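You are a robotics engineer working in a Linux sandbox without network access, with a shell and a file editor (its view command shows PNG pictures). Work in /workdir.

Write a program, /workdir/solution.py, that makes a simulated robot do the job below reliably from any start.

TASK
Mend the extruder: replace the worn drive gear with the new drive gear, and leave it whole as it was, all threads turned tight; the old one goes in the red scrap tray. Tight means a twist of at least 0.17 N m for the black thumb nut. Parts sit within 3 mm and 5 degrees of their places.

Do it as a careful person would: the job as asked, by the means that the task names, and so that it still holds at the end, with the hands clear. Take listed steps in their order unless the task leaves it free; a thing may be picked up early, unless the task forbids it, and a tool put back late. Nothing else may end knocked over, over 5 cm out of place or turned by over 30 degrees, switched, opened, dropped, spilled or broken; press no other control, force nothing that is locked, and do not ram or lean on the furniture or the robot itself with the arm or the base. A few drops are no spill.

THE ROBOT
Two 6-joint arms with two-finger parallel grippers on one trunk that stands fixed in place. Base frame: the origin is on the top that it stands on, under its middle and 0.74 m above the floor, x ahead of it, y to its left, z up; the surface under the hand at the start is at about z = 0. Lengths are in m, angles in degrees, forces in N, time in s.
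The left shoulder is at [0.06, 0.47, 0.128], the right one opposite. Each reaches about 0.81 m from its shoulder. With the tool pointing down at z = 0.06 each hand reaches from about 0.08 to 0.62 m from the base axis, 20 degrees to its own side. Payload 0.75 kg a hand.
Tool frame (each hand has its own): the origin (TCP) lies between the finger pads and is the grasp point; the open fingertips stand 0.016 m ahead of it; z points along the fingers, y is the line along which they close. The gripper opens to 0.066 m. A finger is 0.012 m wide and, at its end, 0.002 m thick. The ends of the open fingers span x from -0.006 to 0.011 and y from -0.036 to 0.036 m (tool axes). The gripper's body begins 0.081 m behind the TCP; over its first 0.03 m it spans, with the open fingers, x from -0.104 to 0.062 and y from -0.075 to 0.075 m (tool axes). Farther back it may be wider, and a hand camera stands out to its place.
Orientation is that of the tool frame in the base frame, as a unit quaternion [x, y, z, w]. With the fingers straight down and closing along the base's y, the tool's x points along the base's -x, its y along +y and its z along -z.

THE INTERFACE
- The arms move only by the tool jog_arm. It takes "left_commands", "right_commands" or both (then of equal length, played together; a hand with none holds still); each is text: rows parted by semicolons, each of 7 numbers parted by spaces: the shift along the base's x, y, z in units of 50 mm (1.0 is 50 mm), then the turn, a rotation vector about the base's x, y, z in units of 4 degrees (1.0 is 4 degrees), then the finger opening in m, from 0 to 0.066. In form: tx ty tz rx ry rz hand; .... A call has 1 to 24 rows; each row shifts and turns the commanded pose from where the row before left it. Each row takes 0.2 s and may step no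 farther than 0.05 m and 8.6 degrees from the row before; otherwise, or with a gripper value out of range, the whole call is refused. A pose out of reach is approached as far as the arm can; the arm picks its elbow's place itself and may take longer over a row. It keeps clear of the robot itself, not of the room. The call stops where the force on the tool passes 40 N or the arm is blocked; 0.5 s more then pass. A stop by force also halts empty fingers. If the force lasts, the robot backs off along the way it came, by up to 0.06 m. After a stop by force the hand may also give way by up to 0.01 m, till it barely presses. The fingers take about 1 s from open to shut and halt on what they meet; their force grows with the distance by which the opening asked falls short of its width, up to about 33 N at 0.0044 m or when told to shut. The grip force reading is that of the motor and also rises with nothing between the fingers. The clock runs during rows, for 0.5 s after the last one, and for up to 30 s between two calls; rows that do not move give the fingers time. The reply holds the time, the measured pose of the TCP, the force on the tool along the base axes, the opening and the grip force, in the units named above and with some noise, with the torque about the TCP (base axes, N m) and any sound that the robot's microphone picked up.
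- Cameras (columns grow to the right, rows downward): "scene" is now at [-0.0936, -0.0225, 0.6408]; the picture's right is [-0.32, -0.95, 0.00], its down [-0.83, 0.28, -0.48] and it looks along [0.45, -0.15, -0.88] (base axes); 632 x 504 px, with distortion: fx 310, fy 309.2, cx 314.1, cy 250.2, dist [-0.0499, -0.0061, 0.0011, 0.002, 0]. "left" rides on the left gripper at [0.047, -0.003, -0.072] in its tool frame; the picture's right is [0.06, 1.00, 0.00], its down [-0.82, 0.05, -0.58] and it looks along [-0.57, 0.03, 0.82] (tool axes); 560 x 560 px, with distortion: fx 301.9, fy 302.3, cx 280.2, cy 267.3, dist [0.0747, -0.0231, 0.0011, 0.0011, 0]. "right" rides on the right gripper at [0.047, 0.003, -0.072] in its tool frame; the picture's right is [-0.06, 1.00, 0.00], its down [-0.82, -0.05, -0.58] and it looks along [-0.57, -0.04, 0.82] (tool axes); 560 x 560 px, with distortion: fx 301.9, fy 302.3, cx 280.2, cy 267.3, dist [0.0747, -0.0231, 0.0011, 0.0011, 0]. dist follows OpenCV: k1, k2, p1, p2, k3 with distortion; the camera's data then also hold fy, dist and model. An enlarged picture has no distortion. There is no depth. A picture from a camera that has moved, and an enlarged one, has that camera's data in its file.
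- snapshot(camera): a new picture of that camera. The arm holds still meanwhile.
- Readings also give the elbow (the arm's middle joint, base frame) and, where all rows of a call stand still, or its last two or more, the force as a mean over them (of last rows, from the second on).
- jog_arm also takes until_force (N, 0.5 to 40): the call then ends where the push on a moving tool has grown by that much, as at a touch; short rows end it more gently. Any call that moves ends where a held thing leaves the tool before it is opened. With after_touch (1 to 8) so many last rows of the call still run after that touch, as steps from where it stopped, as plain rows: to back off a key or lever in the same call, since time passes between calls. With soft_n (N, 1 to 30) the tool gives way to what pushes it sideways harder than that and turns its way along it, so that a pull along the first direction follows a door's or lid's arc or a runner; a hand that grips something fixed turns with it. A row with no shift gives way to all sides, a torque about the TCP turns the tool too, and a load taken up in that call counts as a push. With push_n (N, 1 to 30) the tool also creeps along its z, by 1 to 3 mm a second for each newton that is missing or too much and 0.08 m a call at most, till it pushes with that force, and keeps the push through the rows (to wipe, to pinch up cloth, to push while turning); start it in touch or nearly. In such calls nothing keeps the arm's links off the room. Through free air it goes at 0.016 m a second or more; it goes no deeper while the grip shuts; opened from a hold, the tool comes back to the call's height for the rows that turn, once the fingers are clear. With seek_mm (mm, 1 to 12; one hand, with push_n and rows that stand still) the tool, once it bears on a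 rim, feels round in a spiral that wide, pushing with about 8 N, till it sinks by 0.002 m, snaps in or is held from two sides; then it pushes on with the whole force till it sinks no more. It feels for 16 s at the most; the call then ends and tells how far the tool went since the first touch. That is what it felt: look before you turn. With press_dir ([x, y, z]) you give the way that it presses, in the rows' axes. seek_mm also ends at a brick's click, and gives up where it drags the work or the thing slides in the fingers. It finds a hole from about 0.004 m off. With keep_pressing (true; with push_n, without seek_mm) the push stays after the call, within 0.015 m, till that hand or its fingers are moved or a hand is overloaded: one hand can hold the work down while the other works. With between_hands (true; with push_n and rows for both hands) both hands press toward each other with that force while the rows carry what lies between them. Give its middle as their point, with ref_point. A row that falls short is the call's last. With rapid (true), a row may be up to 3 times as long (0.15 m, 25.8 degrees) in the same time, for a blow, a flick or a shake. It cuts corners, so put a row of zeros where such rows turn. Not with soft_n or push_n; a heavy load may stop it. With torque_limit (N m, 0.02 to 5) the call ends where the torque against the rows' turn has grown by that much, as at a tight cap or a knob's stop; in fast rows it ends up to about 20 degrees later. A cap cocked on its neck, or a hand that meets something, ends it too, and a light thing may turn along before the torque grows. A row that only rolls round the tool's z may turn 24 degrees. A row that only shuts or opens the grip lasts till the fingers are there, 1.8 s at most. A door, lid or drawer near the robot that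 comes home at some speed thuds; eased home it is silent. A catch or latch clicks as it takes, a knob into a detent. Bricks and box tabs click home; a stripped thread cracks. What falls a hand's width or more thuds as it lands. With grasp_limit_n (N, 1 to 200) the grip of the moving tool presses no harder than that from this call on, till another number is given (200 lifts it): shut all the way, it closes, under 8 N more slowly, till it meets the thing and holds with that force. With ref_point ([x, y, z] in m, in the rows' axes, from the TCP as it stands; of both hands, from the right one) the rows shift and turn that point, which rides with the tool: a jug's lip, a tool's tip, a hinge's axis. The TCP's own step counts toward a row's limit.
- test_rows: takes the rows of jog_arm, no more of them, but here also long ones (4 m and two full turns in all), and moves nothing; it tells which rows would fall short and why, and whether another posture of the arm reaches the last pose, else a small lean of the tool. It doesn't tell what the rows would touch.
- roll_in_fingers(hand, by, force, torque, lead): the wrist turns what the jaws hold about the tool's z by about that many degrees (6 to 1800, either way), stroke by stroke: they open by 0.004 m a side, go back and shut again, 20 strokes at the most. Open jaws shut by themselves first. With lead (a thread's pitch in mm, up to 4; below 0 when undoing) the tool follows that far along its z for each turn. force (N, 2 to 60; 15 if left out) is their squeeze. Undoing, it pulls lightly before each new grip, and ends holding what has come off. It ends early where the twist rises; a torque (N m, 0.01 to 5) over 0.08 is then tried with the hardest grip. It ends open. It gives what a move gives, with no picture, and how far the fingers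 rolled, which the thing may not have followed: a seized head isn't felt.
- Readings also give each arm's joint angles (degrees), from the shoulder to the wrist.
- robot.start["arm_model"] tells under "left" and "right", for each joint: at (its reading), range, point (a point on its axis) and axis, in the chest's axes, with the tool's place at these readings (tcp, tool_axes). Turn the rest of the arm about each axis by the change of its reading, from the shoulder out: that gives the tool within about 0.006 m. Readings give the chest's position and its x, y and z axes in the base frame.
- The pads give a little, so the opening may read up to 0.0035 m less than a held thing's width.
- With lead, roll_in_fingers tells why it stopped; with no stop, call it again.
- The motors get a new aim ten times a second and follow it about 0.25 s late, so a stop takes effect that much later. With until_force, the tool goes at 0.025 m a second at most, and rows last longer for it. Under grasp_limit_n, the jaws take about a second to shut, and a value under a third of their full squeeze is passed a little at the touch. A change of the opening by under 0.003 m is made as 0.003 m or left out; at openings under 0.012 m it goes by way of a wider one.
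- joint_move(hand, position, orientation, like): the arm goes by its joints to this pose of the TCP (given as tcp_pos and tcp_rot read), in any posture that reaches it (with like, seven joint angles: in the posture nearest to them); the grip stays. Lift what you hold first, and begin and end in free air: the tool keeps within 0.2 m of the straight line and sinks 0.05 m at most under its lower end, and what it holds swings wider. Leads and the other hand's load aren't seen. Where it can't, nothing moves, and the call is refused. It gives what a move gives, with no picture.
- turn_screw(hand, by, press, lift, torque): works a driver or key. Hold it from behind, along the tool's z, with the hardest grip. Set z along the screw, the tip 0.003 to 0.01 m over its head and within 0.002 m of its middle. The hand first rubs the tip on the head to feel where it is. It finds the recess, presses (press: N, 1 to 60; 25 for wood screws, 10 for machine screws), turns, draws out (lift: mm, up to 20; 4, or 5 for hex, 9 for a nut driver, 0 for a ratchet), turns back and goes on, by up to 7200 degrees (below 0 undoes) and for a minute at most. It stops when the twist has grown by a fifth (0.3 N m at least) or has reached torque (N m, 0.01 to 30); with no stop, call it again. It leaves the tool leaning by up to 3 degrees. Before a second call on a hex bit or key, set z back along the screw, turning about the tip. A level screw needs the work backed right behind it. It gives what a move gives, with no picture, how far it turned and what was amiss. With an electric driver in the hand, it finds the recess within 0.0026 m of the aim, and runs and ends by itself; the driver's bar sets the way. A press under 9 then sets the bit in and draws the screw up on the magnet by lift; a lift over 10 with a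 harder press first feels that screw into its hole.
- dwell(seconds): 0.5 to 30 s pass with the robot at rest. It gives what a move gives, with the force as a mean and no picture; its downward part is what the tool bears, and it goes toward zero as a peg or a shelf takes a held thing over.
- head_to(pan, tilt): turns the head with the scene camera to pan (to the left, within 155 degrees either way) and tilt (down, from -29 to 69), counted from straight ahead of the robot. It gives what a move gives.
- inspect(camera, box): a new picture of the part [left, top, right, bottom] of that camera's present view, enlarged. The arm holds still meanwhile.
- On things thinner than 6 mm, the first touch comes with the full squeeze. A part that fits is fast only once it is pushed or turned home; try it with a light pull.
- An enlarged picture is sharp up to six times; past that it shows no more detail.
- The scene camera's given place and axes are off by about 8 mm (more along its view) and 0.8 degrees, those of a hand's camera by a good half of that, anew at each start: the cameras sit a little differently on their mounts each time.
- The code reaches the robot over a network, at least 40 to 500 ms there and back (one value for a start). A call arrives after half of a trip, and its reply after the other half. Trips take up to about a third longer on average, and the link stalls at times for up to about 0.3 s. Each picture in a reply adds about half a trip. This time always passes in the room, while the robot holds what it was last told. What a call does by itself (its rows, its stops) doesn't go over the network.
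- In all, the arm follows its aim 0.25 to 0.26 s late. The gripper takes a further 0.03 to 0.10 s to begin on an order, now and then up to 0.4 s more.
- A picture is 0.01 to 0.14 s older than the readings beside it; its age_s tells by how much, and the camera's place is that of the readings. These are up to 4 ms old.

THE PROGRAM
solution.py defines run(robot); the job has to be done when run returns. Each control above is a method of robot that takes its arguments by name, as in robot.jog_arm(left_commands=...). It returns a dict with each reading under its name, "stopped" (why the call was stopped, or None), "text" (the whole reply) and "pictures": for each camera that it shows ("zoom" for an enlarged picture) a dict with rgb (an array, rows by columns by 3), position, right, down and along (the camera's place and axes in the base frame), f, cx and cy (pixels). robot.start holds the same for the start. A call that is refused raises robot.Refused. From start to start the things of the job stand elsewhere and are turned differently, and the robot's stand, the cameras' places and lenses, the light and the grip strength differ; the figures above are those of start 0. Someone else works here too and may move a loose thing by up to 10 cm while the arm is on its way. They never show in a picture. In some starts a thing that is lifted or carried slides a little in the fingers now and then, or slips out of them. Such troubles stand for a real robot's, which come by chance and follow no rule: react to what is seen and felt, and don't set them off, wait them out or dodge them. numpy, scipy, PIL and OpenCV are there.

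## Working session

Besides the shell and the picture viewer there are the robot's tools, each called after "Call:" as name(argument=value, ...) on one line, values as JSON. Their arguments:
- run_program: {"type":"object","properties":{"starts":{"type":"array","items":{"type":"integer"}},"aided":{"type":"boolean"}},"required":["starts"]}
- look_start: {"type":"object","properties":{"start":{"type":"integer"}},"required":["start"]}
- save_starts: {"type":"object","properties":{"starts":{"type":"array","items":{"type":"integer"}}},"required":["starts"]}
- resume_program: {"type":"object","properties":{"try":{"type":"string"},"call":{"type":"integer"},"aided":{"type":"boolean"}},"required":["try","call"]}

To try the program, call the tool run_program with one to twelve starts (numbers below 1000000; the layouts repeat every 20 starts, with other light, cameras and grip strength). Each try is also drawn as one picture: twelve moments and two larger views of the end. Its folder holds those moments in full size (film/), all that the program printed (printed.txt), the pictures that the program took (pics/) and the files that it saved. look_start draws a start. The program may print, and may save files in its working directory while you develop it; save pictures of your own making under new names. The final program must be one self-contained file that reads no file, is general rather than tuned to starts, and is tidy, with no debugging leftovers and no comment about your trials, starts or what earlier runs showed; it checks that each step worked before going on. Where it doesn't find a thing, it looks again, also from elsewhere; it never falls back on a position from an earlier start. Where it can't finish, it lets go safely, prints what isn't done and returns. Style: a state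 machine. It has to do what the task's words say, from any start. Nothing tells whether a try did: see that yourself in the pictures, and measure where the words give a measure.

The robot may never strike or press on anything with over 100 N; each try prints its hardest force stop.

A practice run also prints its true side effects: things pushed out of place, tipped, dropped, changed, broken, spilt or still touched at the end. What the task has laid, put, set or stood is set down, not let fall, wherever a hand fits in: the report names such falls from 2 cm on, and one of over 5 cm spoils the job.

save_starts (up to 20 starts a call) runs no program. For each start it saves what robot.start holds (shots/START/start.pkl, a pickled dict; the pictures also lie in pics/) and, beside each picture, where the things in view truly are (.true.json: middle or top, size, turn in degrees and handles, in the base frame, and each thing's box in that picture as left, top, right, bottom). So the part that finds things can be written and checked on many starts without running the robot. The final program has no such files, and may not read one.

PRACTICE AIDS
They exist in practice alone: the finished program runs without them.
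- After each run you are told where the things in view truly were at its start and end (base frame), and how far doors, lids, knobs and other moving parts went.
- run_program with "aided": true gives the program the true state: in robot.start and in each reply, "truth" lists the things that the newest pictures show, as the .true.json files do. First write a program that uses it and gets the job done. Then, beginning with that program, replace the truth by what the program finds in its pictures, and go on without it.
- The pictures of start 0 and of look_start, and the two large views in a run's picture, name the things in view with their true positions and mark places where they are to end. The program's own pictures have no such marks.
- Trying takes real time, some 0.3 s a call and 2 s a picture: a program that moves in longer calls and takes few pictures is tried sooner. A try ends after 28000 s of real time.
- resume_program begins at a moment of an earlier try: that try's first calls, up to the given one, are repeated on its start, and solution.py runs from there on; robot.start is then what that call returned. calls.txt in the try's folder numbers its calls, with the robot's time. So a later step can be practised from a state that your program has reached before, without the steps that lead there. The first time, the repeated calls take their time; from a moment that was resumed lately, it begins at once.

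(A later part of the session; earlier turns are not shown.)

```bash
cd /workdir; cat src/c_things.py src/d_arm.py
```

```text
# ------------------------------------------------------------------ the things

PAD = 3.5            # middle of the finger pads along the tool's x
TIPS = 16            # the fingertips along the tool's z
MIDDLE = at(z=80)    # middle of the stack, in the extruder's frame


def body_shape():
    """The extruder without its loose parts; x runs from the pin past the shaft to the stud."""
    shape = Shape()
    shape.box((-65, -50, 0), (65, 50, 11.6), radius=0.6, step=3)
    shape.box((-27.35, -27.35, 11.6), (27.35, 27.35, 22.4))
    shape.box((-21, -21, 8), (21, 21, 52), edges=False)
    shape.box((-31.05, -21, 51.8), (31.05, 21, 57.7), radius=1.4)
    for x, y in ((1, 1), (1, -1), (-1, 1), (-1, -1)):
        shape.ring(15.55 * x, 15.55 * y, 58.2, 2.42, 12)
    for x, radius, foot, top in ((-24, 3.05, 79.5, 87.9), (0, 2.55, 62, 87.9), (24, 3.05, 79.5, 102.4)):
        shape.rod(x, 0, foot, top - 3, radius)
        shape.ring(x, 0, top, 1.95, 16)
    for x in (-24, 24):
        shape.rod(x, 0, 58, 78.8, 4.5, weight=0.3)
    shape.ring(-12.9, 0, 64, 4.7, weight=0.5)
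    return shape


def cover_shape():
    shape = Shape()
    shape.box((-34, -15, 0), (34, 15, 10))
    for x in (-24, 0, 24):
        shape.bore(x, 0, 10, 3.25)
    return shape


def nut_shape():
    shape = Shape()
    shape.wheel(24, 11.6, 12.25, 5, 14, hub=7.4, step=0.5)
    shape.bore(0, 0, 14, 3.3)
    return shape


def gear_shape():
    shape = Shape()
    shape.wheel(17, 9.05, 10.8, 9, 20, hub=6.45, step=0.7)
    shape.bore(0, 0, 20, 2.75, weight=2)
    return shape


def worn_gear_shape():
    """The worn gear has a painted band round its hub and a painted ring on its top."""
    shape = gear_shape()
    for z, radius in ((3, 4.75), (6.2, 8.25)):
        shape.girdle(z, 6.45, 17)
        shape.ring(0, 0, 20, radius, 32)
    for coat in ((4.6, 6.5, 0, 1), (20, 6.5, 1, 1), (1.4, 6.5, 0, 0), (14.5, 10, 0, 0), (20, 3.7, 1, 0), (7.7, 6.5, 0, 0)):
        shape.coat(*coat)
    return shape


def leaflet_shape():
    """The leaning board of the leaflet, from the middle of its foot."""
    shape = Shape()
    corners = np.array([[0, -210, 0], [0, 210, 0], [140, 210, 265], [140, -210, 265]])
    for a, b in zip(corners, np.roll(corners, -1, axis=0)):
        shape.line(a, b, step=12)
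    shape.solid([*corners + [0.5, 0, 0], *corners * [0, 1, 0] + [190, 0, 0]])
    return shape


def finger_shape(opening):
    shape = Shape()
    y = opening / MM / 2 - 0.05
    a, b, c = np.array([[PAD + 5.04, y, TIPS], [PAD - 5.04, y, TIPS], [PAD + 5.04, y + 1.6, TIPS]])
    inner, outer = np.array([-7.8, 2.2, -22]), np.array([4, 10.5, -22])
    roots = [b + 2.5 * inner, c + 2.5 * outer, a + [10, 5.5, -55], b + [-19.5, 26.25, -55]]
    for side in (-1, 1):
        mirror = np.array([1, side, 1])
        for start, end, step in ((a, b, 0.6), (a, c, 0.35), (b, b + inner, 1), (c, c + 0.7 * outer, 1)):
            shape.line(start * mirror, end * mirror, step=step, trim=step)
        shape.solid(np.array([a, b, c, *roots]) * mirror + [0, 0.1 * side, -0.1])
    return shape


def finger_points(opening):
    """Points all over the fingers when they are so far (mm) apart."""
    tip = np.array([[[x, y, 0] for x in np.linspace(-5, 5, 6)] for y in (0, 1.6)]).reshape(-1, 3)
    root = np.array([[[x, y, -55] for x in np.linspace(-24.5, 15, 6)] for y in (5.5, 28)]).reshape(-1, 3)
    points = np.vstack([tip + u * (root - tip) for u in np.linspace(0, 1, 15)]) + [PAD, opening / 2, TIPS]
    return np.r_[points, points * [1, -1, 1]] * MM


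def red(r, g, b):
    return (r > 1.5 * g) & (r > 1.35 * b)


def crimson(r, g, b):
    return red(r, g, b) & (g < 1.35 * b)


def blue(r, g, b):
    return (b > 1.5 * r) & (b > 1.15 * g)


def gold(r, g, b):
    return (r > 1.5 * b) & (g > 1.25 * b) & (g > 0.55 * r)


def grey(r, g, b):
    return np.maximum(r, b) < 1.35 * g


def dark(r, g, b):
    return np.clip(2 - 2.4 * np.maximum(np.maximum(r, g), b), 0, 1)


@dataclass(eq=False)
class Tray:
    colour: object
    side: float
    height: float
    floor: float

    @cached_property
    def shape(self):
        """Its walls."""
        shape, half = Shape(), self.side / 2
        for inner, outer in ((-half, 5 - half), (half - 5, half)):
            shape.box((inner, -half, -9), (outer, half, self.height), edges=False)
            shape.box((-half, inner, -9), (half, outer, self.height), edges=False)
        return shape


@dataclass(eq=False)
class Part:
    name: str
    shape: Shape
    colour: object
    seat: np.ndarray     # its pose in the extruder's frame
    entry: float         # height over the seat at which it meets the tip of its post
    height: float
    width: float
    waist: float         # the height at which it is gripped
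    lean: float = 0      # of the tool that fits it, by preference
    tooth: float = 0     # angle from tooth to tooth; none if it is not round
    hole: float = 0      # the hole that meets its post first, along its x
    good: float = 0.67   # the score of a good fit

    def middle(self, T):
        return apply(T, [0, 0, self.height * MM / 2])

    def foot(self, T):
        """The point under its middle, as low as its lowest edge."""
        return np.r_[self.middle(T)[:2], apply(T, np.array(self.shape.marks)[:, :3])[:, 2].min()]

    def stood(self, T, spot):
        """The shift that brings the part from T to rest on the spot."""
        return pose(position=spot - self.foot(T))

    def span(self, in_hand):
        """Its width (mm) between the fingers."""
        return self.height if abs(in_hand[1, 2]) > 0.7 else self.width

    def aligned(self, T, like):
        """Of the poses that look the same as T, the one that is turned least from another."""
        if self.tooth:
            return T @ turned(z=heading(inv(T) @ like))
        twins = [T @ at(z=self.height / 2) @ turned(*axis) @ at(z=-self.height / 2) for axis in 180 * np.eye(4)[:, :3]]
        return min((twin for twin in twins if tilt(twin) < 135), key=lambda twin: norm(gap(twin, like)[3:]))

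    def lookalikes(self, T):
        """The poses one hole along from T, which explain many of the same edges."""
        return [T @ at(x) for x in (-self.hole, self.hole) if x and self.attitude(T) != 1]

    def squared(self, in_hand):
        """Its pose in the hand, turned by whole teeth so that its y lies along the fingers' closing line."""
        yaw = np.degrees(np.arctan2(-in_hand[1, 0], in_hand[1, 1]))
        return in_hand @ turned(z=self.tooth * round(yaw / self.tooth)) if self.tooth else in_hand

    @staticmethod
    def attitude(T):
        """0 if it is upright, 1 if it lies on its side, 2 if it is upside down."""
        return round(tilt(T) / 90)

    def attitudes(self):
        """The ways in which it can stand, lie or lean."""
        if not self.tooth:
            return [turned(z=yaw) @ turned(x=roll) for yaw in range(0, 180, 5) for roll in (0, 90)]
        standing = [turned(y=flip) @ turned(z=self.tooth * k / 3) for flip in (0, 180) for k in range(3)]
        return standing + [turned(z=yaw) @ turned(y=slope) for yaw in range(0, 360, 9) for slope in (30, 66, 90, 150)]

    def grasps(self, T, along=0):
        """Poses of the tool that grip the part at T, in groups that differ only by a turn about its axis."""
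        attitude, bottom = self.attitude(T), self.foot(T)[2]
        flanks = [(self.waist, [0]), (self.waist, [180])]
        if attitude == 1:
            groups = [(self.height / 2, [90, 270]), *(flanks if self.tooth else ())]
        else:
            groups = [(self.waist, range(0, 360, 15))] if self.tooth else flanks
        for lean in sorted({self.lean, 0, *range(-35, 46, 10)}):
            lowest = bottom / MM + 2 + 4 * np.cos(np.radians(lean)) + 5 * abs(np.sin(np.radians(lean)))
            for height, yaws in groups:
                pads = T @ at(along, 0, height) @ turned(z=rolled(T) * (attitude == 1)) @ turned(y=-90 * attitude)
                pads = raised(pads, max(lowest - pads[2, 3] / MM, 0))
                yield [pads @ turned(z=yaw) @ turned(y=180 - lean) @ at(-PAD, 0, 4 - TIPS) for yaw in yaws]

    @staticmethod
    def slant(in_hand, lean):
        """By how much the held part is off upright when the tool leans so."""
        return tilt(turned(y=180 - lean) @ in_hand)

    def best_rest(self, in_hand):
        """How far from upright the held part can be set down, as a penalty, and the lean of the tool that does it."""
        options = []
        for lean in range(-35, 46):
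            T = turned(y=180 - lean) @ in_hand
            attitude = self.attitude(T)
            slope = 0 if self.tooth else 20 * abs(T[2, 0])
            options.append((25 * attitude + (tilt(T) / 3 - 30 * attitude) ** 2 + slope + abs(lean) / 100, lean))
        return min(options)


OVERHEAD = -28           # the lean that puts the hand's camera on the axis of what it holds
BODY, LEAFLET = body_shape(), leaflet_shape()
SCRAP_TRAY, PARTS_TRAY = Tray(red, 112, 25, 4), Tray(blue, 102, 11, 6)
NUT = Part("thumb nut", nut_shape(), dark, at(24, 0, 89), 13, 14, 23.4, 9.5, OVERHEAD, 15, good=0.57)
COVER = Part("cover", cover_shape(), crimson, at(0, 0, 79), 23, 10, 29.6, 6, hole=24)
WORN_GEAR = Part("worn gear", worn_gear_shape(), crimson, at(0, 0, 58), 29.5, 20, 20.4, 13.5, 0, 360 / 17, good=0.6)
NEW_GEAR = Part("new gear", gear_shape(), gold, at(0, 0, 58), 29.5, 20, 20.4, 14, OVERHEAD, 360 / 17)
# ------------------------------------------------------------------ an arm

JOINTS = [0, 1, 3, 4, 5, 6]                   # the six that move
SHOULDER, ELBOW, PITCH, ROLL = 1, 2, 4, 5
ROW_UNITS = np.array([50, 50, 50, 4, 4, 4.0])
ROW_GRAIN = np.array([0.1, 0.1, 0.1, 0.04, 0.04, 0.04])    # the robot rounds finer steps
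LAG = np.array([0, -1, -0.2, 0, 0, 0, 0.1, 1.15, 0.3, 0, 0, 0])    # the joints' usual biases, then their dead bands
LAG_SPREAD = (0.08, 0.4, 0.3, 0.1, 0.1, 0.15, 0.05, 0.3, 0.15, 0, 0, 0)
GRIPPER_LOW, GRIPPER_HIGH = np.array([-104, -75, -140]), np.array([62, 75, -81])


def grained(row):
    return np.round(row / ROW_GRAIN) * ROW_GRAIN


class Arm:
    """Kinematics, calibration and motion of one arm.

    q holds the joint readings. The calibration (six joint offsets, then the shift and turn of
    the camera on its mount) makes true poses of them. The joints trail their aim by a bias
    and, in the direction of travel, by a dead band. Every free move teaches both of these,
    and any shift of the commanded pose, which the robot does not report.
    """

    def __init__(self, robot, side):
        self.robot, self.side = robot, side
        model, chest = robot.start["arm_model"][side], np.array(robot.start["chest position"])
        self.zero, self.limits = np.array(model["at"])[JOINTS], np.array(model["range"])[JOINTS]
        self.points, self.axes = np.array(model["point"])[JOINTS] + chest, unit(np.array(model["axis"])[JOINTS])
        self.home = pose(Rotation.from_matrix(np.array(model["tool_axes"]).T).as_matrix(), model["tcp"] + chest)
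        self.base, self.roll_sign = self.points[SHOULDER], -np.sign(self.axes[ROLL] @ self.home[:3, 2])
        self.calibration, self.calibrated = np.zeros(12), False
        self.lag, self.lag_doubt, self.adrift = LAG, variances(LAG_SPREAD, 2, 2, 5), False
        self.read(robot.start)
        self.opening = round(self.width * MM, 3)
        self.mount = inv(self.pose) @ View(robot.start["pictures"][side]).pose
        self.command = self.pose
        lag = np.cross(self.command[:3, 2], [0, 0, -1])
        if norm(lag) < 0.03:                  # it has been told to point straight down
            self.command = moved(self.command, np.r_[0, 0, 0, np.degrees(lag)])
        self.aim = self.inverse(self.command)

    def forward(self, q):
        """The tool's pose and the Jacobian (mm and degrees a degree) at these joint angles."""
        T, axes, points = np.eye(4), [], []
        for R, axis, point in zip(turn(self.axes * (q - self.zero)[:, None]), self.axes, self.points):
            axes.append(T[:3, :3] @ axis)
            points.append(apply(T, point))
            T = T @ pose(R, point - R @ point)
        T = T @ self.home
        return T, np.c_[np.radians(np.cross(axes, T[:3, 3] - points)) / MM, axes].T

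    def inverse(self, T):
        """Joint readings that put the tool at T, or stretch the arm towards it."""
        a, elbow, wrist = self.axes, self.points[ELBOW], self.points[PITCH]
        upper, fore, target = elbow - self.base, wrist - elbow, apply(T @ inv(self.home), wrist) - self.base
        bend = (target @ target - upper @ upper - fore @ fore) / (2 * norm(upper) * norm(fore))
        d = np.zeros(6)
        d[2] = np.degrees(np.arccos(np.clip(bend, -1, 0.985))) - angle_about(a[2], upper, fore)
        d[0] = angle_about(a[0], upper + fore, target)
        d[1] = angle_about(a[1], upper + turn(a[2] * d[2]) @ fore, turn(-a[0] * d[0]) @ target)
        rest = turn(-a[2] * d[2]) @ turn(-a[1] * d[1]) @ turn(-a[0] * d[0]) @ T[:3, :3] @ self.home[:3, :3].T
        d[4] = np.degrees(np.arccos(np.clip(a[3] @ rest @ a[5], -1, 1))) - angle_about(a[4], a[3], a[5])
        d[3] = angle_about(a[3], turn(a[4] * d[4]) @ a[5], rest @ a[5])
        d[5] = angle_about(a[5], a[4], turn(-a[4] * d[4]) @ turn(-a[3] * d[3]) @ rest @ a[4])
        return wrapped(self.zero + d - self.calibration[:6])

    def strain(self, T):
        """How awkward it is to hold the tool at T; infinite where the arm cannot."""
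        q = self.inverse(T)
        slack = np.minimum(q - self.limits[:, 0], self.limits[:, 1] - q)
        span = (apply(T @ inv(self.home), self.points[PITCH]) - self.base)[:2]
        to_pole = norm(self.base[:2] + span * np.clip(-self.base[:2] @ span / (span @ span), 0, 1))
        if not 28 < q[ELBOW] < 152 or q[PITCH] < 12 or slack.min() < 8 or to_pole < 0.07:
            return np.inf
        return np.square(np.maximum([60 - q[ELBOW], q[ELBOW] - 130, 40 - q[PITCH], 30 - slack.min()], 0) / 12).sum()

    @property
    def pose(self):
        return self.forward(self.q + self.calibration[:6])[0]

    @property
    def empty(self):
        """Have the fingers shut on nothing?"""
        return self.width < 8

    def roll(self, T=None):
        """The last joint's angle, now or at T, counted anticlockwise as seen from behind the tool."""
        return (self.q if T is None else self.inverse(T))[ROLL] * self.roll_sign

    def read(self, reply):
        q = np.array(reply[f"{self.side}_joint angles"])[JOINTS]
        T = pose(Rotation.from_quat(reply[f"{self.side}_tcp_rot"]).as_matrix(), reply[f"{self.side}_tcp_pos"])
        self.q = q + self.correction(q, T, np.full(6, 0.04))
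        self.width = reply[f"{self.side}_opening"] / MM
        self.twist = reply[f"{self.side}_wrist_torque"][2]

    def correction(self, q, T, freedom):
        """The change of q, of about the given size for each joint, that brings the tool closer to T."""
        F, J = self.forward(q)
        return np.linalg.solve(J.T @ J / 0.01 + np.diag(freedom ** -2.0), J.T @ gap(F, T) / 0.01)

    def play(self, rows, **options):
        text = ";".join(" ".join(f"{v:.4f}" for v in (*row / ROW_UNITS, self.opening)) for row in rows)
        reply = self.robot.jog_arm(**{f"{self.side}_commands": text}, **options)
        self.read(reply)
        return reply

    def jog(self, rows, aim, hold=2, **options):
        """Play rows of shift (mm) and turn (degrees) that end at this joint aim. Returns their stop, if any."""
        rows, lead = [*rows, *[np.zeros(6)] * hold], np.r_[(self.aim - self.q)[:ROLL], 0]
        for k in range(0, len(rows), 24):
            reply = self.play(rows[k:k + 24], **options)
            if "robot's body" in reply["text"]:      # gain some room, or the way back is refused too
                self.play([np.r_[6 * unit(apply(self.pose, [0, 0, -0.09])[:2]), 0, 0, 0, 0]])
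            if reply["stopped"] or "out of reach" in reply["text"]:
                self.start_afresh(LAG[:6] if "force" in (reply["stopped"] or "") else lead)
                return reply["stopped"] or "the pose is out of reach"
        self.aim, self.command = aim, reduce(moved, rows, self.command)
        return None

    def start_afresh(self, lead):
        """Take the commanded pose to be where the arm is, but for this lead of the joints' aim."""
        self.aim, self.command = self.q + lead, self.forward(self.q + lead)[0]
        self.lag_doubt += variances(np.full(6, 0.3), np.zeros(6), 3, 3, 10)
        self.adrift = True

    def anchor(self):
        """In free air after a stop: name a pose outright, so that the commanded one is known again."""
        if self.adrift:
            self.adrift, aim = False, self.q + LAG[:6]
            T = self.forward(aim)[0]
            position, quaternion = T[:3, 3].round(3), Rotation.from_matrix(T[:3, :3]).as_quat().round(3)
            self.read(self.robot.joint_move(hand=self.side, position=position.tolist(), orientation=quaternion.tolist(),
                                            like=np.insert(aim, 2, 0).tolist()))
            self.command = pose(Rotation.from_quat(quaternion).as_matrix(), position)
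            self.aim = aim + self.correction(aim, self.command, np.full(6, 2.0))
            self.lag, self.lag_doubt = LAG, variances(LAG_SPREAD, 0.5, 0.5, 0.5)

    def send(self, aims, **options):
        rows, T = [], self.command
        for q in aims:
            N = self.forward(q)[0]
            step = gap(T, N)
            for left in range(int(max(norm(step[:3]) / 49, norm(step[3:]) / 8.5)) + 1, 0, -1):
                rows.append(grained(gap(T, N) / left))
                T = moved(T, rows[-1])
        return self.jog(rows, aims[-1], **options)

    def spin(self, angle, pace=22, **options):
        """Turn the last joint alone, anticlockwise as seen from behind the tool, by at most pace degrees a row."""
        count = int(abs(angle) / pace) + 1
        rows = [grained(np.r_[0, 0, 0, -self.command[:3, 2] * angle / count])] * count
        self.lag_doubt[:6, :6] += variances(np.full(6, abs(angle) / 2000))
        return self.jog(rows, self.aim + np.eye(6)[ROLL] * angle * self.roll_sign, **options)

    def follow(self, way, free, **options):
        """Drive the joints through these readings, making up for their lag."""
        start = q = self.q
        bias, band = self.lag[:6], np.maximum(self.lag[6:], 0)
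        side, run, aims = np.clip((self.aim - q - bias) / (band + 1e-6), -1, 1), np.zeros(6), []
        for goal in way:
            step = goal - q
            new_side = np.where(abs(step) > 0.02, np.sign(step), 0)
            if np.abs((new_side - side) * band).max() > 0.4:
                aims.append(q + bias + new_side * band)
            aims.append(goal + bias + new_side * band)
            q, side, run = goal, new_side, np.where(run * step < 0, 0, run) + step
        stopped = self.send(aims, **options)
        drift = min(0.4, 0.07 + 0.01 * np.abs(self.q - start)[:ROLL].max())
        self.lag_doubt[:6, :6] += variances(np.array([0.3, 1, 0.6, 0.3, 0.5, 0.5]) * drift)
        if free and not stopped:
            if norm(self.forward(q)[1][:3] @ (self.q - q)) > 30:
                self.start_afresh(bias)
                return "it ended far from its goal"
            self.learn_lag(side, np.where(np.abs(run) > 0.15, 0, band))
        return stopped

    def learn_lag(self, side, slack):
        """A Kalman update from where the joints came to rest, each on the given side of its dead band."""
        to_joints = inv(self.forward(self.q)[1])
        H = np.c_[np.eye(6), np.diag(side), -to_joints[:, :3]]
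        noise = to_joints @ variances(0.5, 0.5, 0.5, 0.2, 0.2, 0.2) @ to_joints.T + variances(slack + 0.03)
        gain = self.lag_doubt @ H.T @ inv(H @ self.lag_doubt @ H.T + noise)
        change, shift = np.split(gain @ (self.aim - self.q - H[:, :12] @ self.lag), [12])
        self.lag = np.clip(self.lag + change, LAG - 1.5, LAG + 1.5)
        self.lag_doubt = self.lag_doubt - gain @ H @ self.lag_doubt
        self.command, self.aim = at(*shift) @ self.command, self.aim + to_joints[:, :3] @ shift

    def route(self, stops, step=25):
        """Joint readings along straight lines through the stops, at most step mm apart."""
        offsets, way, here, poses = self.calibration[:6], [self.q], self.pose[:3, 3], []
        for T in stops:
            q0, q1, shift = way[-1], self.inverse(T), T[:3, 3] - here
            count = int(max(norm(shift) / MM / step, np.abs(q1 - q0).max() / 8)) + 1
            for u in np.arange(1, count + 1) / count:
                poses.append(pose(self.forward(q0 + u * (q1 - q0) + offsets)[0][:3, :3], here + u * shift))
                way.append(self.inverse(poses[-1]))
            here = T[:3, 3]
        way, freedom = np.array(way[1:]), np.full(6, 2.0)
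        if np.abs(way[:, SHOULDER] - self.q[SHOULDER]).max() < 0.4:    # not worth crossing its dead band
            way[:, SHOULDER], freedom[SHOULDER] = self.q[SHOULDER], 1e-4
        if norm(gap(self.forward(way[-1] + offsets)[0], stops[-1])[:3]) > 30:
            raise Setback(f"the {self.side} arm does not reach so far")
        return [q + np.clip(self.correction(q + offsets, T, freedom), -1.5, 1.5) for q, T in zip(way, poses)]

    def go(self, *stops, step=25):
        """Move through free air."""
        stopped = self.follow(self.route(stops, step), free=True)
        if stopped:
            raise Setback(f"the {self.side} arm was stopped: {stopped}")

    def push(self, *stops, step=3, **options):
        """Move while in touch with something. Returns why the move was stopped, if it was."""
        return self.follow(self.route(stops, step), free=False, **options)

    def settle(self, T, across=0.8, height=2, tries=5):
        """Go to T, and again until the tool rests that close (mm) to it."""
        for _ in range(tries):
            miss = gap(self.pose, T)
            if norm(miss[:2]) < across and abs(miss[2]) < height and norm(miss[3:]) < 1.2:
                return
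            self.go(T, step=8)

    def descend(self, T, across=0.8):
        """Come down on T in two moves, so that the second one knows the lag."""
        self.go(raised(T, 20), raised(T, 9), step=8)
        self.settle(T, across, tries=3)
        if gap(T, self.pose)[2] > 4.5:
            self.adrift = True
            raise Setback(f"something is in the way of the {self.side} hand")
        self.settle(T, across, tries=2)

    def set_fingers(self, millimetres):
        self.opening = millimetres * MM
        self.jog([], self.aim, hold=3 if millimetres else 1)

    def camera(self, q, calibration):
        return self.forward(q + calibration[:6])[0] @ moved(self.mount, calibration[6:])

    def look(self, point=None, half=280):
        """A view of so many pixels to each side of a point; without a point, of the whole picture."""
        camera = self.camera(self.q, self.calibration)
        local = np.array([0, 0, 1]) if point is None else apply(inv(camera), point)
        x, y = np.clip(local[:2] / local[2] * 302 + [280, 267], half, 560 - half).astype(int).tolist()
        view = View(self.robot.inspect(camera=self.side, box=[x - half, y - half, x + half, y + half])["pictures"]["zoom"])
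        view.pose, view.blockers = camera, [(finger_shape(self.width * MM), self.pose)]
        return view

    def sight_fingers(self):
        """Where the camera sees the point between the fingertips, in its own frame."""
        tip = np.array([PAD, 0, TIPS]) * MM
        view = self.look(apply(self.pose, tip), 150)
        fingers, view.blockers = view.blockers[0][0], []
        search = Search(view, fingers, self.pose, tip, (2, 2, 2, 0.3, 0.3, 0.3))
        T, score = likeliest([search.fit(self.pose), search.scan([self.pose], 6)])
        return apply(inv(view.pose) @ T, tip) if score > 0.4 else None

    def calibrate(self, sightings, extruder, doubt, tip=None):
        """Fit the calibration to sightings (q, pose in the camera) of the extruder and to the fingertips.

        Returns the extruder's pose and how badly the sightings agree with it.
        """
        sigmas = np.array([2, 1.5, 1.5, 2.5, 2.5, 2.5, 4, 4, 4, 0.4, 0.4, 0.4, doubt, doubt, 1.5])

        def placed(x):
            return upright(np.r_[extruder[:2, 3] + x[12:14] * MM, 0], heading(extruder) + x[14])

        def misses(x):
            rows = [x / sigmas]
            if tip is not None:
                rows.append((apply(moved(self.mount, x[6:12]), tip) / MM - [PAD, 0, TIPS]) / [0.2, 0.2, 0.3])
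            for q, seen in sightings:
                miss = gap(placed(x) @ MIDDLE, self.camera(q, x[:12]) @ seen @ MIDDLE)
                rows.append(miss / [0.3, 0.3, 0.6, 0.15, 0.15, 0.12])
            return np.hstack(rows)

        x = np.zeros(15)
        for _ in range(4):
            miss = misses(x)
            J = np.array([misses(x + d) - miss for d in 1e-3 * np.eye(15)]).T / 1e-3
            x = x - np.linalg.lstsq(J, miss, rcond=None)[0]
        self.calibration = x[:12]
        return placed(x), np.sqrt(np.mean(misses(x) ** 2))
```

```bash
cd /workdir; cat src/a_geometry.py src/b_vision.py; cat ed.py
```

```text
"""Replace the extruder's worn drive gear with the new one.

The scene camera finds the things; the hand cameras then fit edge models to them,
which also calibrates each arm. A state machine takes the extruder apart, scraps the
worn gear and rebuilds the stack, looking before and after every step.

Poses are 4x4 matrices in metres. Angles are in degrees, small lengths in millimetres.
"""
from dataclasses import dataclass, replace
from functools import cached_property, reduce
from itertools import product

import cv2
import numpy as np
from numpy.linalg import inv, norm
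from scipy.ndimage import median_filter
from scipy.spatial import ConvexHull
from scipy.spatial.transform import Rotation

MM = 1e-3


class Setback(Exception):
    """A step did not go as it should; the job regroups and looks again."""


# ------------------------------------------------------------------ geometry

def turn(vector):
    return Rotation.from_rotvec(vector, degrees=True).as_matrix()


def rotvec(matrix):
    return Rotation.from_matrix(matrix).as_rotvec(degrees=True)


def pose(rotation=np.eye(3), position=(0, 0, 0)):
    T = np.eye(4)
    T[:3, :3], T[:3, 3] = rotation, position
    return T


def at(x=0, y=0, z=0):
    return pose(position=np.array([x, y, z]) * MM)


def turned(x=0, y=0, z=0):
    return pose(turn([x, y, z]))


def upright(position, yaw):
    return pose(turn([0, 0, yaw]), position)


def raised(T, millimetres):
    return at(z=millimetres) @ T


def apply(T, points):
    return np.asarray(points) @ T[:3, :3].T + T[:3, 3]


def unit(vectors):
    return vectors / norm(vectors, axis=-1, keepdims=True)


def gap(A, B):
    """The shift (mm) and turn (degrees) from pose A to pose B, along the outer axes."""
    return np.r_[(B[:3, 3] - A[:3, 3]) / MM, rotvec(B[:3, :3] @ A[:3, :3].T)]


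def moved(T, step):
    return pose(turn(step[3:]) @ T[:3, :3], T[:3, 3] + step[:3] * MM)


def heading(T):
    return np.degrees(np.arctan2(T[1, 0] - T[0, 1], T[0, 0] + T[1, 1]))


def tilt(T):
    return np.degrees(np.arccos(np.clip(T[2, 2], -1, 1)))


def rolled(T):
    """The turn about its own z that points the x of a lying pose down."""
    return np.degrees(np.arctan2(-T[2, 1], -T[2, 0]))


def apart(a, b):
    """The level distance (mm) between two points or poses."""
    a, b = (x[:2, 3] if x.ndim == 2 else x[:2] for x in (a, b))
    return norm(a - b) / MM


def wrapped(angle):
    return (angle + 180) % 360 - 180


def angle_about(axis, a, b):
    """The turn about the axis that takes direction a towards direction b."""
    return np.degrees(np.arctan2(axis @ np.cross(a, b), a @ b - (a @ axis) * (b @ axis)))


def cheapest(options):
    """Of pairs of a cost and a thing, the one that costs least."""
    return min(options, key=lambda option: option[0], default=(np.inf, None))


def likeliest(fits):
    """Of pairs of a pose and a score, the one that scores best."""
    return max(fits, key=lambda fit: fit[1], default=(None, 0))


def ranked(fits):
    return sorted(fits, key=lambda fit: -fit[1])


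def variances(*sigmas):
    return np.diag(np.square(np.hstack(sigmas).astype(float)))


# ------------------------------------------------------------------ vision

class View:
    """A picture without distortion, with the pose of its camera and what blocks its sight."""
    COARSE = 3

    def __init__(self, picture):
        rgb = np.ascontiguousarray(picture["rgb"])
        self.f, self.centre = picture["f"], np.array([picture["cx"], picture["cy"]], float)
        if picture.get("dist") is not None:
            ideal = np.array([[self.f, 0, self.centre[0]], [0, self.f, self.centre[1]], [0, 0, 1]])
            lens = ideal.copy()
            lens[1, 1] = picture["fy"]
            rgb = cv2.undistort(rgb, lens, np.array(picture["dist"], float), None, ideal)
        self.rgb, self.size = rgb, np.array(rgb.shape[1::-1])
        self.image = cv2.GaussianBlur(np.sqrt(rgb.astype(np.float32) + 8) * 16, (0, 0), 0.9)
        axes = np.array([picture["right"], picture["down"], picture["along"]]).T
        self.pose = pose(Rotation.from_matrix(axes).as_matrix(), picture["position"])
        self.blockers = []

    @property
    def eye(self):
        return self.pose[:3, 3]

    def project(self, points):
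        local = apply(inv(self.pose), points)
        return local[..., :2] / np.maximum(local[..., 2:], 1e-3) * self.f + self.centre

    def rays(self, pixels):
        flat = (np.asarray(pixels, float) - self.centre) / self.f
        return unit(np.insert(flat, 2, 1, axis=-1) @ self.pose[:3, :3].T)

    def at_height(self, pixels, z):
        rays = self.rays(pixels)
        return self.eye + rays * (z - self.eye[2]) / np.minimum(rays[..., 2:], -0.05)

    @cached_property
    def edge_maps(self):
        """Coarse maps of edge strength, one for each of twelve directions."""
        small = cv2.resize(self.image, None, fx=1 / self.COARSE, fy=1 / self.COARSE, interpolation=cv2.INTER_AREA)
        gx, gy = cv2.Sobel(small, cv2.CV_32F, 1, 0) / 8, cv2.Sobel(small, cv2.CV_32F, 0, 1) / 8
        size = norm(np.hypot(gx, gy), axis=2)
        maps = []
        for angle in np.arange(12) * np.pi / 12:
            along = norm(gx * np.cos(angle) + gy * np.sin(angle), axis=2)
            maps.append(cv2.GaussianBlur((along / (size + 1e-3)) ** 8 * size ** 2 / (size ** 2 + 100), (0, 0), 1))
        return np.array(maps, np.float32)

    @cached_property
    def balanced(self):
        """The picture scaled so that the grey of the table is (1, 1, 1)."""
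        rgb = cv2.GaussianBlur(self.rgb.astype(np.float32), (0, 0), 0.7)
        grey = (rgb.min(axis=2) > 0.6 * rgb.max(axis=2)) & (rgb.max(axis=2) > 70)
        return (rgb + 4) / (np.median(rgb[grey], axis=0) + 4 if grey.any() else 128)

    def colours(self, pixels):
        x, y = np.clip(pixels, 0, self.size - 1).astype(int).T
        return self.balanced[y, x].T

    def patches(self, colour, z):
        """Pose and side lengths (mm, longer first) of each patch of a colour that lies at height z."""
        mask = colour(*np.moveaxis(self.balanced, 2, 0)).astype(np.uint8)
        mask = cv2.morphologyEx(mask, cv2.MORPH_CLOSE, np.ones((3, 3), np.uint8))
        found = []
        for outline in cv2.findContours(mask, cv2.RETR_EXTERNAL, cv2.CHAIN_APPROX_NONE)[0]:
            if len(outline) >= 8:
                points = self.at_height(outline[:, 0], z)[:, :2] / MM
                centre, sides, yaw = cv2.minAreaRect(points.astype(np.float32))
                found.append((at(*centre) @ turned(z=yaw), np.sort(sides)[::-1]))
        return found

    def spots(self, colours, size, blockers):
        """Places just over the table that show a spot of these colours and this size (mm), each with its strength."""
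        grid = np.moveaxis(np.mgrid[-100:550:3, -500:500:3, 10:11], 0, -1)[:, :, 0] * MM
        pixels = self.project(grid).astype(np.float32)
        plan = cv2.remap(self.balanced.astype(np.float32), pixels, None, cv2.INTER_LINEAR, borderMode=cv2.BORDER_REPLICATE)
        light = np.minimum(median_filter(plan.max(axis=2), 19), 1)        # below one in shadows
        shows, strength = ((pixels >= 0) & (pixels < self.size)).all(axis=2), 0
        for blocker, B in [*self.blockers, *blockers]:
            shows[shows] = ~blocker.hides(apply(inv(B), self.eye), apply(inv(B), grid[shows]), 3 * MM)
        for colour in colours:
            like = colour(*np.moveaxis(plan, 2, 0) / light) * shows
            inner, outer, seen = (cv2.GaussianBlur(1.0 * x, (0, 0), size / k) for x, k in ((like, 12), (like, 4), (shows, 4)))
            strength += np.maximum(inner - 1.3 * outer / (seen + 1e-3), 0)
        peaks = (strength >= cv2.dilate(strength, np.ones((11, 11)))) & (strength > 0.1)
        return list(zip(grid[peaks], strength[peaks]))


class Shape:
    """Edges to look for in a picture, and convex solids that hide edges. Built in millimetres."""

    def __init__(self):
        self.solids, self.marks, self.tubes, self.bores, self.coats = [], [], [], [], []

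    def solid(self, corners):
        self.solids.append(ConvexHull(np.array(corners, float) * MM).equations)

    def line(self, a, b, face1=(0, 0, 0), face2=(0, 0, 0), radius=0, step=1.5, trim=0.8):
        """An edge between two faces, given by their normals; it may be rounded."""
        a, b = np.array(a, float), np.array(b, float)
        length, along = norm(b - a), unit(b - a)
        for u in np.linspace(trim, length - trim, max(2, int((length - 2 * trim) / step))):
            self.marks.append([*(a + u * along) * MM, *along, *face1, *face2, radius * MM, 1])

    def box(self, low, high, radius=0, step=1.5, edges=True):
        ends, inset = np.array([low, high], float), 0.15 + 0.35 * radius
        self.solid(np.stack(np.meshgrid(*(ends + [[inset], [-inset]]).T), -1).reshape(-1, 3))
        for axis, i, j in np.ndindex(3 * edges, 2, 2):
            u, v = (axis + 1) % 3, (axis + 2) % 3
            face1, face2 = np.eye(3)[u] * (2 * i - 1), np.eye(3)[v] * (2 * j - 1)
            edge = ends.copy()
            edge[:, u], edge[:, v] = ends[i, u], ends[j, v]
            self.line(*(edge - radius * (face1 + face2)), face1, face2, radius, step, 0.8 + radius)

    def ring(self, x, y, z, radius, count=24, weight=1):
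        for a in np.arange(count) * 2 * np.pi / count:
            point = np.array([x + radius * np.cos(a), y + radius * np.sin(a), z]) * MM
            self.marks.append([*point, -np.sin(a), np.cos(a), 0, 0, 0, 0, 0, 0, 0, 0, weight])

    def rod(self, x, y, z0, z1, radius, weight=1):
        self.solid([[x + (radius - 0.1) * np.cos(a), y + (radius - 0.1) * np.sin(a), z]
                    for a in np.arange(16) * np.pi / 8 for z in (z0 + 0.1, z1 - 0.1)])
        for z in np.linspace(z0 + 0.7, z1 - 0.7, max(2, int((z1 - z0) / 1.5))) if weight else ():
            self.tubes.append([x * MM, y * MM, z * MM, radius * MM, weight])

    def bore(self, x, z0, z1, radius, weight=1):
        """A hole right through: its rims, the lower one also as far as it shows inside."""
        for z in (z0, z1):
            self.ring(x, 0, z, radius, weight=weight)
        self.bores.append([x * MM, z0 * MM, z1 * MM, radius * MM, weight])

    def wheel(self, teeth, root, tip, z0, z1, hub, step):
        """A toothed wheel on a hub. The ridges of its teeth count only in views from the side or from below."""
        a, up = np.arange(2 * teeth) * np.pi / teeth, np.array([0, 0, 1])
        corners = np.c_[np.cos(a), np.sin(a), 0 * a] * np.tile([tip, root], teeth)[:, None]
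        flanks = unit(np.cross(np.roll(corners, -1, axis=0) - corners, up))
        for k, corner in enumerate(corners):
            self.line(corners[k - 1] + z1 * up, corner + z1 * up, flanks[k - 1], up, step=step, trim=0.6)
            self.line(corners[k - 1] + z0 * up, corner + z0 * up, flanks[k - 1], -up, step=step, trim=0.6)
            if k % 2 == 0:
                self.line(corner + z0 * up, corner + z1 * up, flanks[k - 1] - 1.3 * up, flanks[k] - 1.3 * up, step=2)
        self.girdle(0, hub, 2 * teeth, dip=0.1)
        self.girdle(z0, hub, 2 * teeth)
        self.rod(0, 0, z0, z1, root, weight=0)
        self.rod(0, 0, 0, z0, hub)

    def girdle(self, z, radius, count, dip=0):
        """A line round a cylinder, which shows on its near side."""
        for out, along, up in turn(np.outer(np.arange(count), [0, 0, -360 / count])):
            point, face = radius * out + z * up, out - dip * up
            self.line(point - 0.3 * along, point + 0.3 * along, face, face, trim=0)

    def coat(self, z, radius, facing, painted):
        """A circle of points on a surface, painted or bare, that faces up (1), outwards (0) or down (-1)."""
        for out, _, up in turn(np.outer(np.arange(24), [0, 0, 15])):
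            self.coats.append([*(radius * out + z * up) * MM, *(facing * up if facing else out), painted])

    def hides(self, eye, points, margin=0):
        hidden = np.zeros(len(points), bool)
        for planes in self.solids:
            start, rate = planes[:, :3] @ eye + planes[:, 3] - margin, (points - eye) @ planes[:, :3].T
            with np.errstate(divide="ignore", invalid="ignore"):
                t = -start / rate
            enter, leave = np.where(rate < 0, t, 0).max(axis=1), np.where(rate > 0, t, 1).min(axis=1)
            hidden |= np.maximum(enter, 0) < np.minimum(leave, 1)
        return hidden

    def clearance(self, points):
        """About how far (mm) each point is from the solids; below zero inside one."""
        return np.min([(points @ planes[:, :3].T + planes[:, 3]).max(axis=1) for planes in self.solids], axis=0) / MM

    def edges(self, eye):
        """Rows of point, direction and weight for the edges that show from the eye."""
        marks = np.array(self.marks)
        points, along, face1, face2 = (marks[:, k:k + 3] for k in (0, 3, 6, 9))
        sight = unit(eye - points)
        front1, front2 = (sight * face1).sum(axis=1), (sight * face2).sum(axis=1)
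        shows = ~face1.any(axis=1) | (front1 * front2 < 0) | ((marks[:, 12] == 0) & (front1 > 0) & (front2 > 0))
        side = unit(np.cross(along, sight))
        side *= np.sign((side * (face1 + face2)).sum(axis=1, keepdims=True))
        rows = [np.c_[points + side * marks[:, 12:13], along, marks[:, 13]][shows]]
        if self.tubes:
            tubes = np.array(self.tubes)
            towards = eye[:2] - tubes[:, :2]
            c = np.minimum(tubes[:, 3:4] / norm(towards, axis=1, keepdims=True), 1)
            for sign in (1, -1):
                rim = unit(towards) * c + sign * unit(towards)[:, ::-1] * [-1, 1] * np.sqrt(1 - c * c)
                rows.append(np.c_[tubes[:, :2] + rim * tubes[:, 3:4], tubes[:, 2],
                                  np.tile([0, 0, 1], (len(tubes), 1)), tubes[:, 4]][c[:, 0] < 0.5])
        rows = np.vstack(rows)
        rows = [rows[~self.hides(eye, rows[:, :3])]]
        a = np.arange(24) * np.pi / 12
        for x, z0, z1, radius, weight in self.bores:
            rim = np.c_[x + radius * np.cos(a), radius * np.sin(a), z0 + 0 * a]
            mouth = rim + (eye - rim) * (z1 - z0) / (eye[2] - z0)
            inside = (np.hypot(mouth[:, 0] - x, mouth[:, 1]) < radius - 0.3 * MM) & (eye[2] > z1)
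            rows.append(np.c_[rim, -np.sin(a), np.cos(a), 0 * a, weight + 0 * a][inside])
        return np.vstack(rows)


def joined(*members):
    """One shape from several, each given with its shift."""
    whole = Shape()
    for shape, T in members:
        shift = T[:3, 3]
        whole.solids += [np.c_[planes[:, :3], planes[:, 3] - planes[:, :3] @ shift] for planes in shape.solids]
        whole.marks += [[*(row[:3] + shift), *row[3:]] for row in shape.marks]
        whole.tubes += [[*(row[:3] + shift), *row[3:]] for row in shape.tubes]
    return whole


def visible(view, shape, T, blockers):
    eye = apply(inv(T), view.eye)
    rows = shape.edges(eye)
    points = apply(T, rows[:, :3])
    pixels = view.project(points)
    shows = ((pixels > 4) & (pixels < view.size - 5)).all(axis=1)
    shows &= norm(np.cross(rows[:, 3:6], unit(eye - rows[:, :3])), axis=1) > 0.15
    for blocker, B in [*view.blockers, *blockers]:
        shows &= ~blocker.hides(apply(inv(B), view.eye), apply(inv(B), points), 0.7 * MM)
    return rows[shows, :3], rows[shows, 3:6], rows[shows, 6]


def in_picture(view, T, points, along):
    pixels = view.project(apply(T, points))
    tangents = unit(view.project(apply(T, points + 1e-4 * along)) - pixels)
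    return pixels, tangents, tangents[:, ::-1] * [-1, 1]


def nearest_edges(view, pixels, tangents, normals, sigma):
    """Distance along each normal to the likeliest edge in the picture, and its strength (0 to 1)."""
    reach = int(np.ceil(2.5 * sigma)) + 1
    steps = np.arange(-reach - 2, reach + 3)[None, :, None] * normals[:, None]
    profile = 0
    for offset in (-2, 0, 2):
        grid = ((pixels + offset * tangents)[:, None] + steps).astype(np.float32)
        profile = profile + cv2.remap(view.image, grid, None, cv2.INTER_LINEAR, borderMode=cv2.BORDER_REPLICATE) / 3
    slope = norm(profile[:, 2:] - profile[:, :-2], axis=2) / 2
    a, b, c = slope[:, :-2], slope[:, 1:-1], slope[:, 2:]
    distance = np.arange(-reach, reach + 1) + np.clip(0.5 * (a - c) / np.minimum(a - 2 * b + c, -1e-6), -0.5, 0.5)
    strength = np.where((b >= a) & (b > c), b * b / (b * b + 36), 0)
    best = np.arange(len(pixels)), np.argmax(strength * np.exp(-distance ** 2 / (2 * sigma ** 2)), axis=1)
    return distance[best], strength[best]


@dataclass
class Search:
    """A shape to be found in a view near a guessed pose.

    The doubt gives the spread of the guess about the pivot, along and about the shape's
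    own axes. Every fit returns a pose and the share of the edges that it explains. A wary
    search counts edges that fall on one another but once.
    """
    view: View
    shape: Shape
    guess: np.ndarray
    pivot: np.ndarray
    doubt: tuple
    blockers: tuple = ()
    wary: bool = False

    def fit(self, T, sigmas=(10, 7, 5, 3.5, 2.5, 2, 1.5, 1.5)):
        view, pivot = self.view, self.pivot
        prior = 1 / np.r_[np.array(self.doubt[:3]) * MM, np.radians(self.doubt[3:])] ** 2
        for k, sigma in enumerate(sigmas):
            if k % 3 == 0:
                points, along, weights = visible(view, self.shape, T, self.blockers)
                if len(points) < 25:
                    return T, 0.0
            pixels, tangents, normals = in_picture(view, T, points, along)
            distance, strength = nearest_edges(view, pixels, tangents, normals, sigma)
            to_camera = inv(view.pose) @ T
            local = apply(to_camera, points)
            slope = np.c_[normals, -(normals * local[:, :2]).sum(axis=1) / local[:, 2]] * view.f / local[:, 2:]
            slope = slope @ to_camera[:3, :3]
            J = np.c_[slope, np.cross(points - pivot, slope)]
            X = inv(self.guess) @ T
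            strayed = np.r_[apply(X, pivot) - pivot, np.radians(rotvec(X[:3, :3]))]
            step = np.zeros(6)
            for scale in (sigma, 0.7 * sigma, 0.5 * sigma):
                w = weights * strength / (1 + ((distance - J @ step) / scale) ** 2) ** 2 / max(2, sigma) ** 2
                step = np.linalg.solve(J.T @ (J * w[:, None]) + np.diag(prior), J.T @ (w * distance) - prior * strayed)
            R = turn(np.degrees(step[3:]))
            T = T @ pose(R, pivot - R @ pivot + step[:3])
        if self.wary:
            weights = weights / (norm(pixels[:, None] - pixels, axis=2) < 0.4 * MM * view.f / local[:, 2]).sum(axis=1)
        return T, float(np.average(strength * np.exp(-(distance - J @ step) ** 2 / 2.9), weights=weights))

    def fit_anew(self, guess):
        return replace(self, guess=guess).fit(guess)

    def shifts(self, T, reach, count):
        """Poses shifted across the picture, by up to reach mm, where the outline meets edges; each with a merit."""
        view, k = self.view, View.COARSE
        points, along, weights = visible(view, self.shape, T, self.blockers)
        if len(points) < 25:
            return []
        pixels, _, normals = in_picture(view, T, points, along)
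        middle = apply(T, self.pivot)
        distance = norm(middle - view.eye)
        r = int(min(reach * MM / distance * view.f, 240) / k) + 1
        maps = np.pad(view.edge_maps, ((0, 0), (r + 1, r + 1), (r + 1, r + 1)), constant_values=0.1)
        directions = np.round(np.arctan2(normals[:, 1], normals[:, 0]) / np.pi * 12).astype(int) % 12
        merit = np.zeros((2 * r + 1, 2 * r + 1), np.float32)
        for (x, y), d, w in zip(np.round((pixels - 1) / k).astype(int) + 1, directions, weights / weights.sum()):
            merit += w * maps[d, y:y + 2 * r + 1, x:x + 2 * r + 1]
        peaks = np.argwhere(merit >= cv2.dilate(merit, np.ones((5, 5))))
        found = []
        for y, x in sorted(peaks, key=lambda p: -merit[p[0], p[1]])[:count]:
            ray = view.rays(view.project(middle) + (np.array([x, y]) - r) * k)
            found.append((pose(position=view.eye + ray * distance - middle) @ T, merit[y, x]))
        return found

    def scan(self, starts, reach, count=6):
        """The best fit among the likeliest shifts of several starting poses."""
        shifted = [found for T in starts for found in self.shifts(T, reach, max(2, count // len(starts)))]
        fits = [self.fit(T) for T, _ in sorted(shifted, key=lambda found: -found[1])[:count]]
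        return likeliest([(self.guess, 0.0), *fits])

    def credit(self, T, colour, contrast):
        """From 0 to 1: whether enough of the shape shows at T, with this colour within its outline and not round it."""
        view, points = self.view, visible(self.view, self.shape, T, self.blockers)[0]
        if len(points) < 25:
            return 0
        corners = view.project(apply(T, points))
        corners = corners[ConvexHull(corners, qhull_options="QJ").vertices]
        sides = np.roll(corners, 1, axis=0) - corners
        outline = np.vstack([corners + u * sides for u in (0.1, 0.3, 0.5, 0.7, 0.9)])
        lengths = np.tile(norm(sides, axis=1), 5)
        middle = apply(T, self.pivot)
        outward = np.tile(sides[:, ::-1] * [-1, 1], (5, 1)) / (lengths[:, None] + 1e-6) * view.f * MM / norm(middle - view.eye)

        def fill(pixels):
            return np.average(colour(*view.colours(pixels)), weights=lengths)

        share = min(len(points) / len(self.shape.edges(apply(inv(T), view.eye))) / 0.7, 1)
        if self.shape.coats:
            return share * self.paintwork(T, colour)
        within = sum(fill(outline + u * (view.project(middle) - outline)) for u in (0.2, 0.5))
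        return share * min(within, 1) * (1 - contrast * fill(outline + 3 * outward))

    def paintwork(self, T, colour):
        """From 0 to 1: whether the colour shows where the shape is painted and not where it is bare."""
        coats, eye = np.array(self.shape.coats), apply(inv(T), self.view.eye)
        points, painted = coats[:, :3], coats[:, 6]
        weights = np.maximum((unit(eye - points) * coats[:, 3:6]).sum(axis=1), 0) * ~self.shape.hides(eye, points)
        like = colour(*self.view.colours(self.view.project(apply(T, points))))
        paint, bare = weights * painted, weights * (1 - painted)
        return np.clip(1.6 * (like @ paint + 0.15) / (paint.sum() + 0.3) - 2.5 * like @ bare / (bare.sum() + 0.3), 0, 1)

    def swung(self, T, x=0, y=0, z=0):
        return T @ pose(position=self.pivot) @ turned(x, y, z) @ pose(position=-self.pivot)

    def locate(self, reach, good=0.68, rounds=8):
        """Fit from the guess, then from ever more starts round it until the fit is good."""
        random, best = np.random.default_rng(0), self.fit(self.guess)
        for k in range(rounds):
            if best[1] > good:
                break
            base, spread = (best[0], 0.3) if k % 3 == 2 else (self.guess, 0.8)
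            starts = [self.swung(base, *random.normal(size=3) * self.doubt[3:] * spread) for _ in range(5)]
            best = likeliest([best, self.scan([base, *starts], reach, 5)])
        return self.fit(best[0], (3, 2, 1.5, 1.5))


import re
class F:
    def __init__(s,p): s.p='/workdir/'+p;s.s=open(s.p).read()
    def __enter__(s): return s
    def __exit__(s,t,*a):
        if t is None: open(s.p,'w').write(s.s)
    def sub(s,old,new,all=False):
        n=s.s.count(old);assert n==1 or (all and n),(n,old)
        s.s=s.s.replace(old,new)
    def meth(s,name,new):
        a=s.s.index('    def %s(self'%name)
        m=re.search(r'\n\n(    def |    @|    # ----|\n\S)',s.s[a:])
        s.s=s.s[:a]+new.strip('\n')+s.s[a+m.start():] if new else s.s[:a]+s.s[a+m.start()+2:]
```

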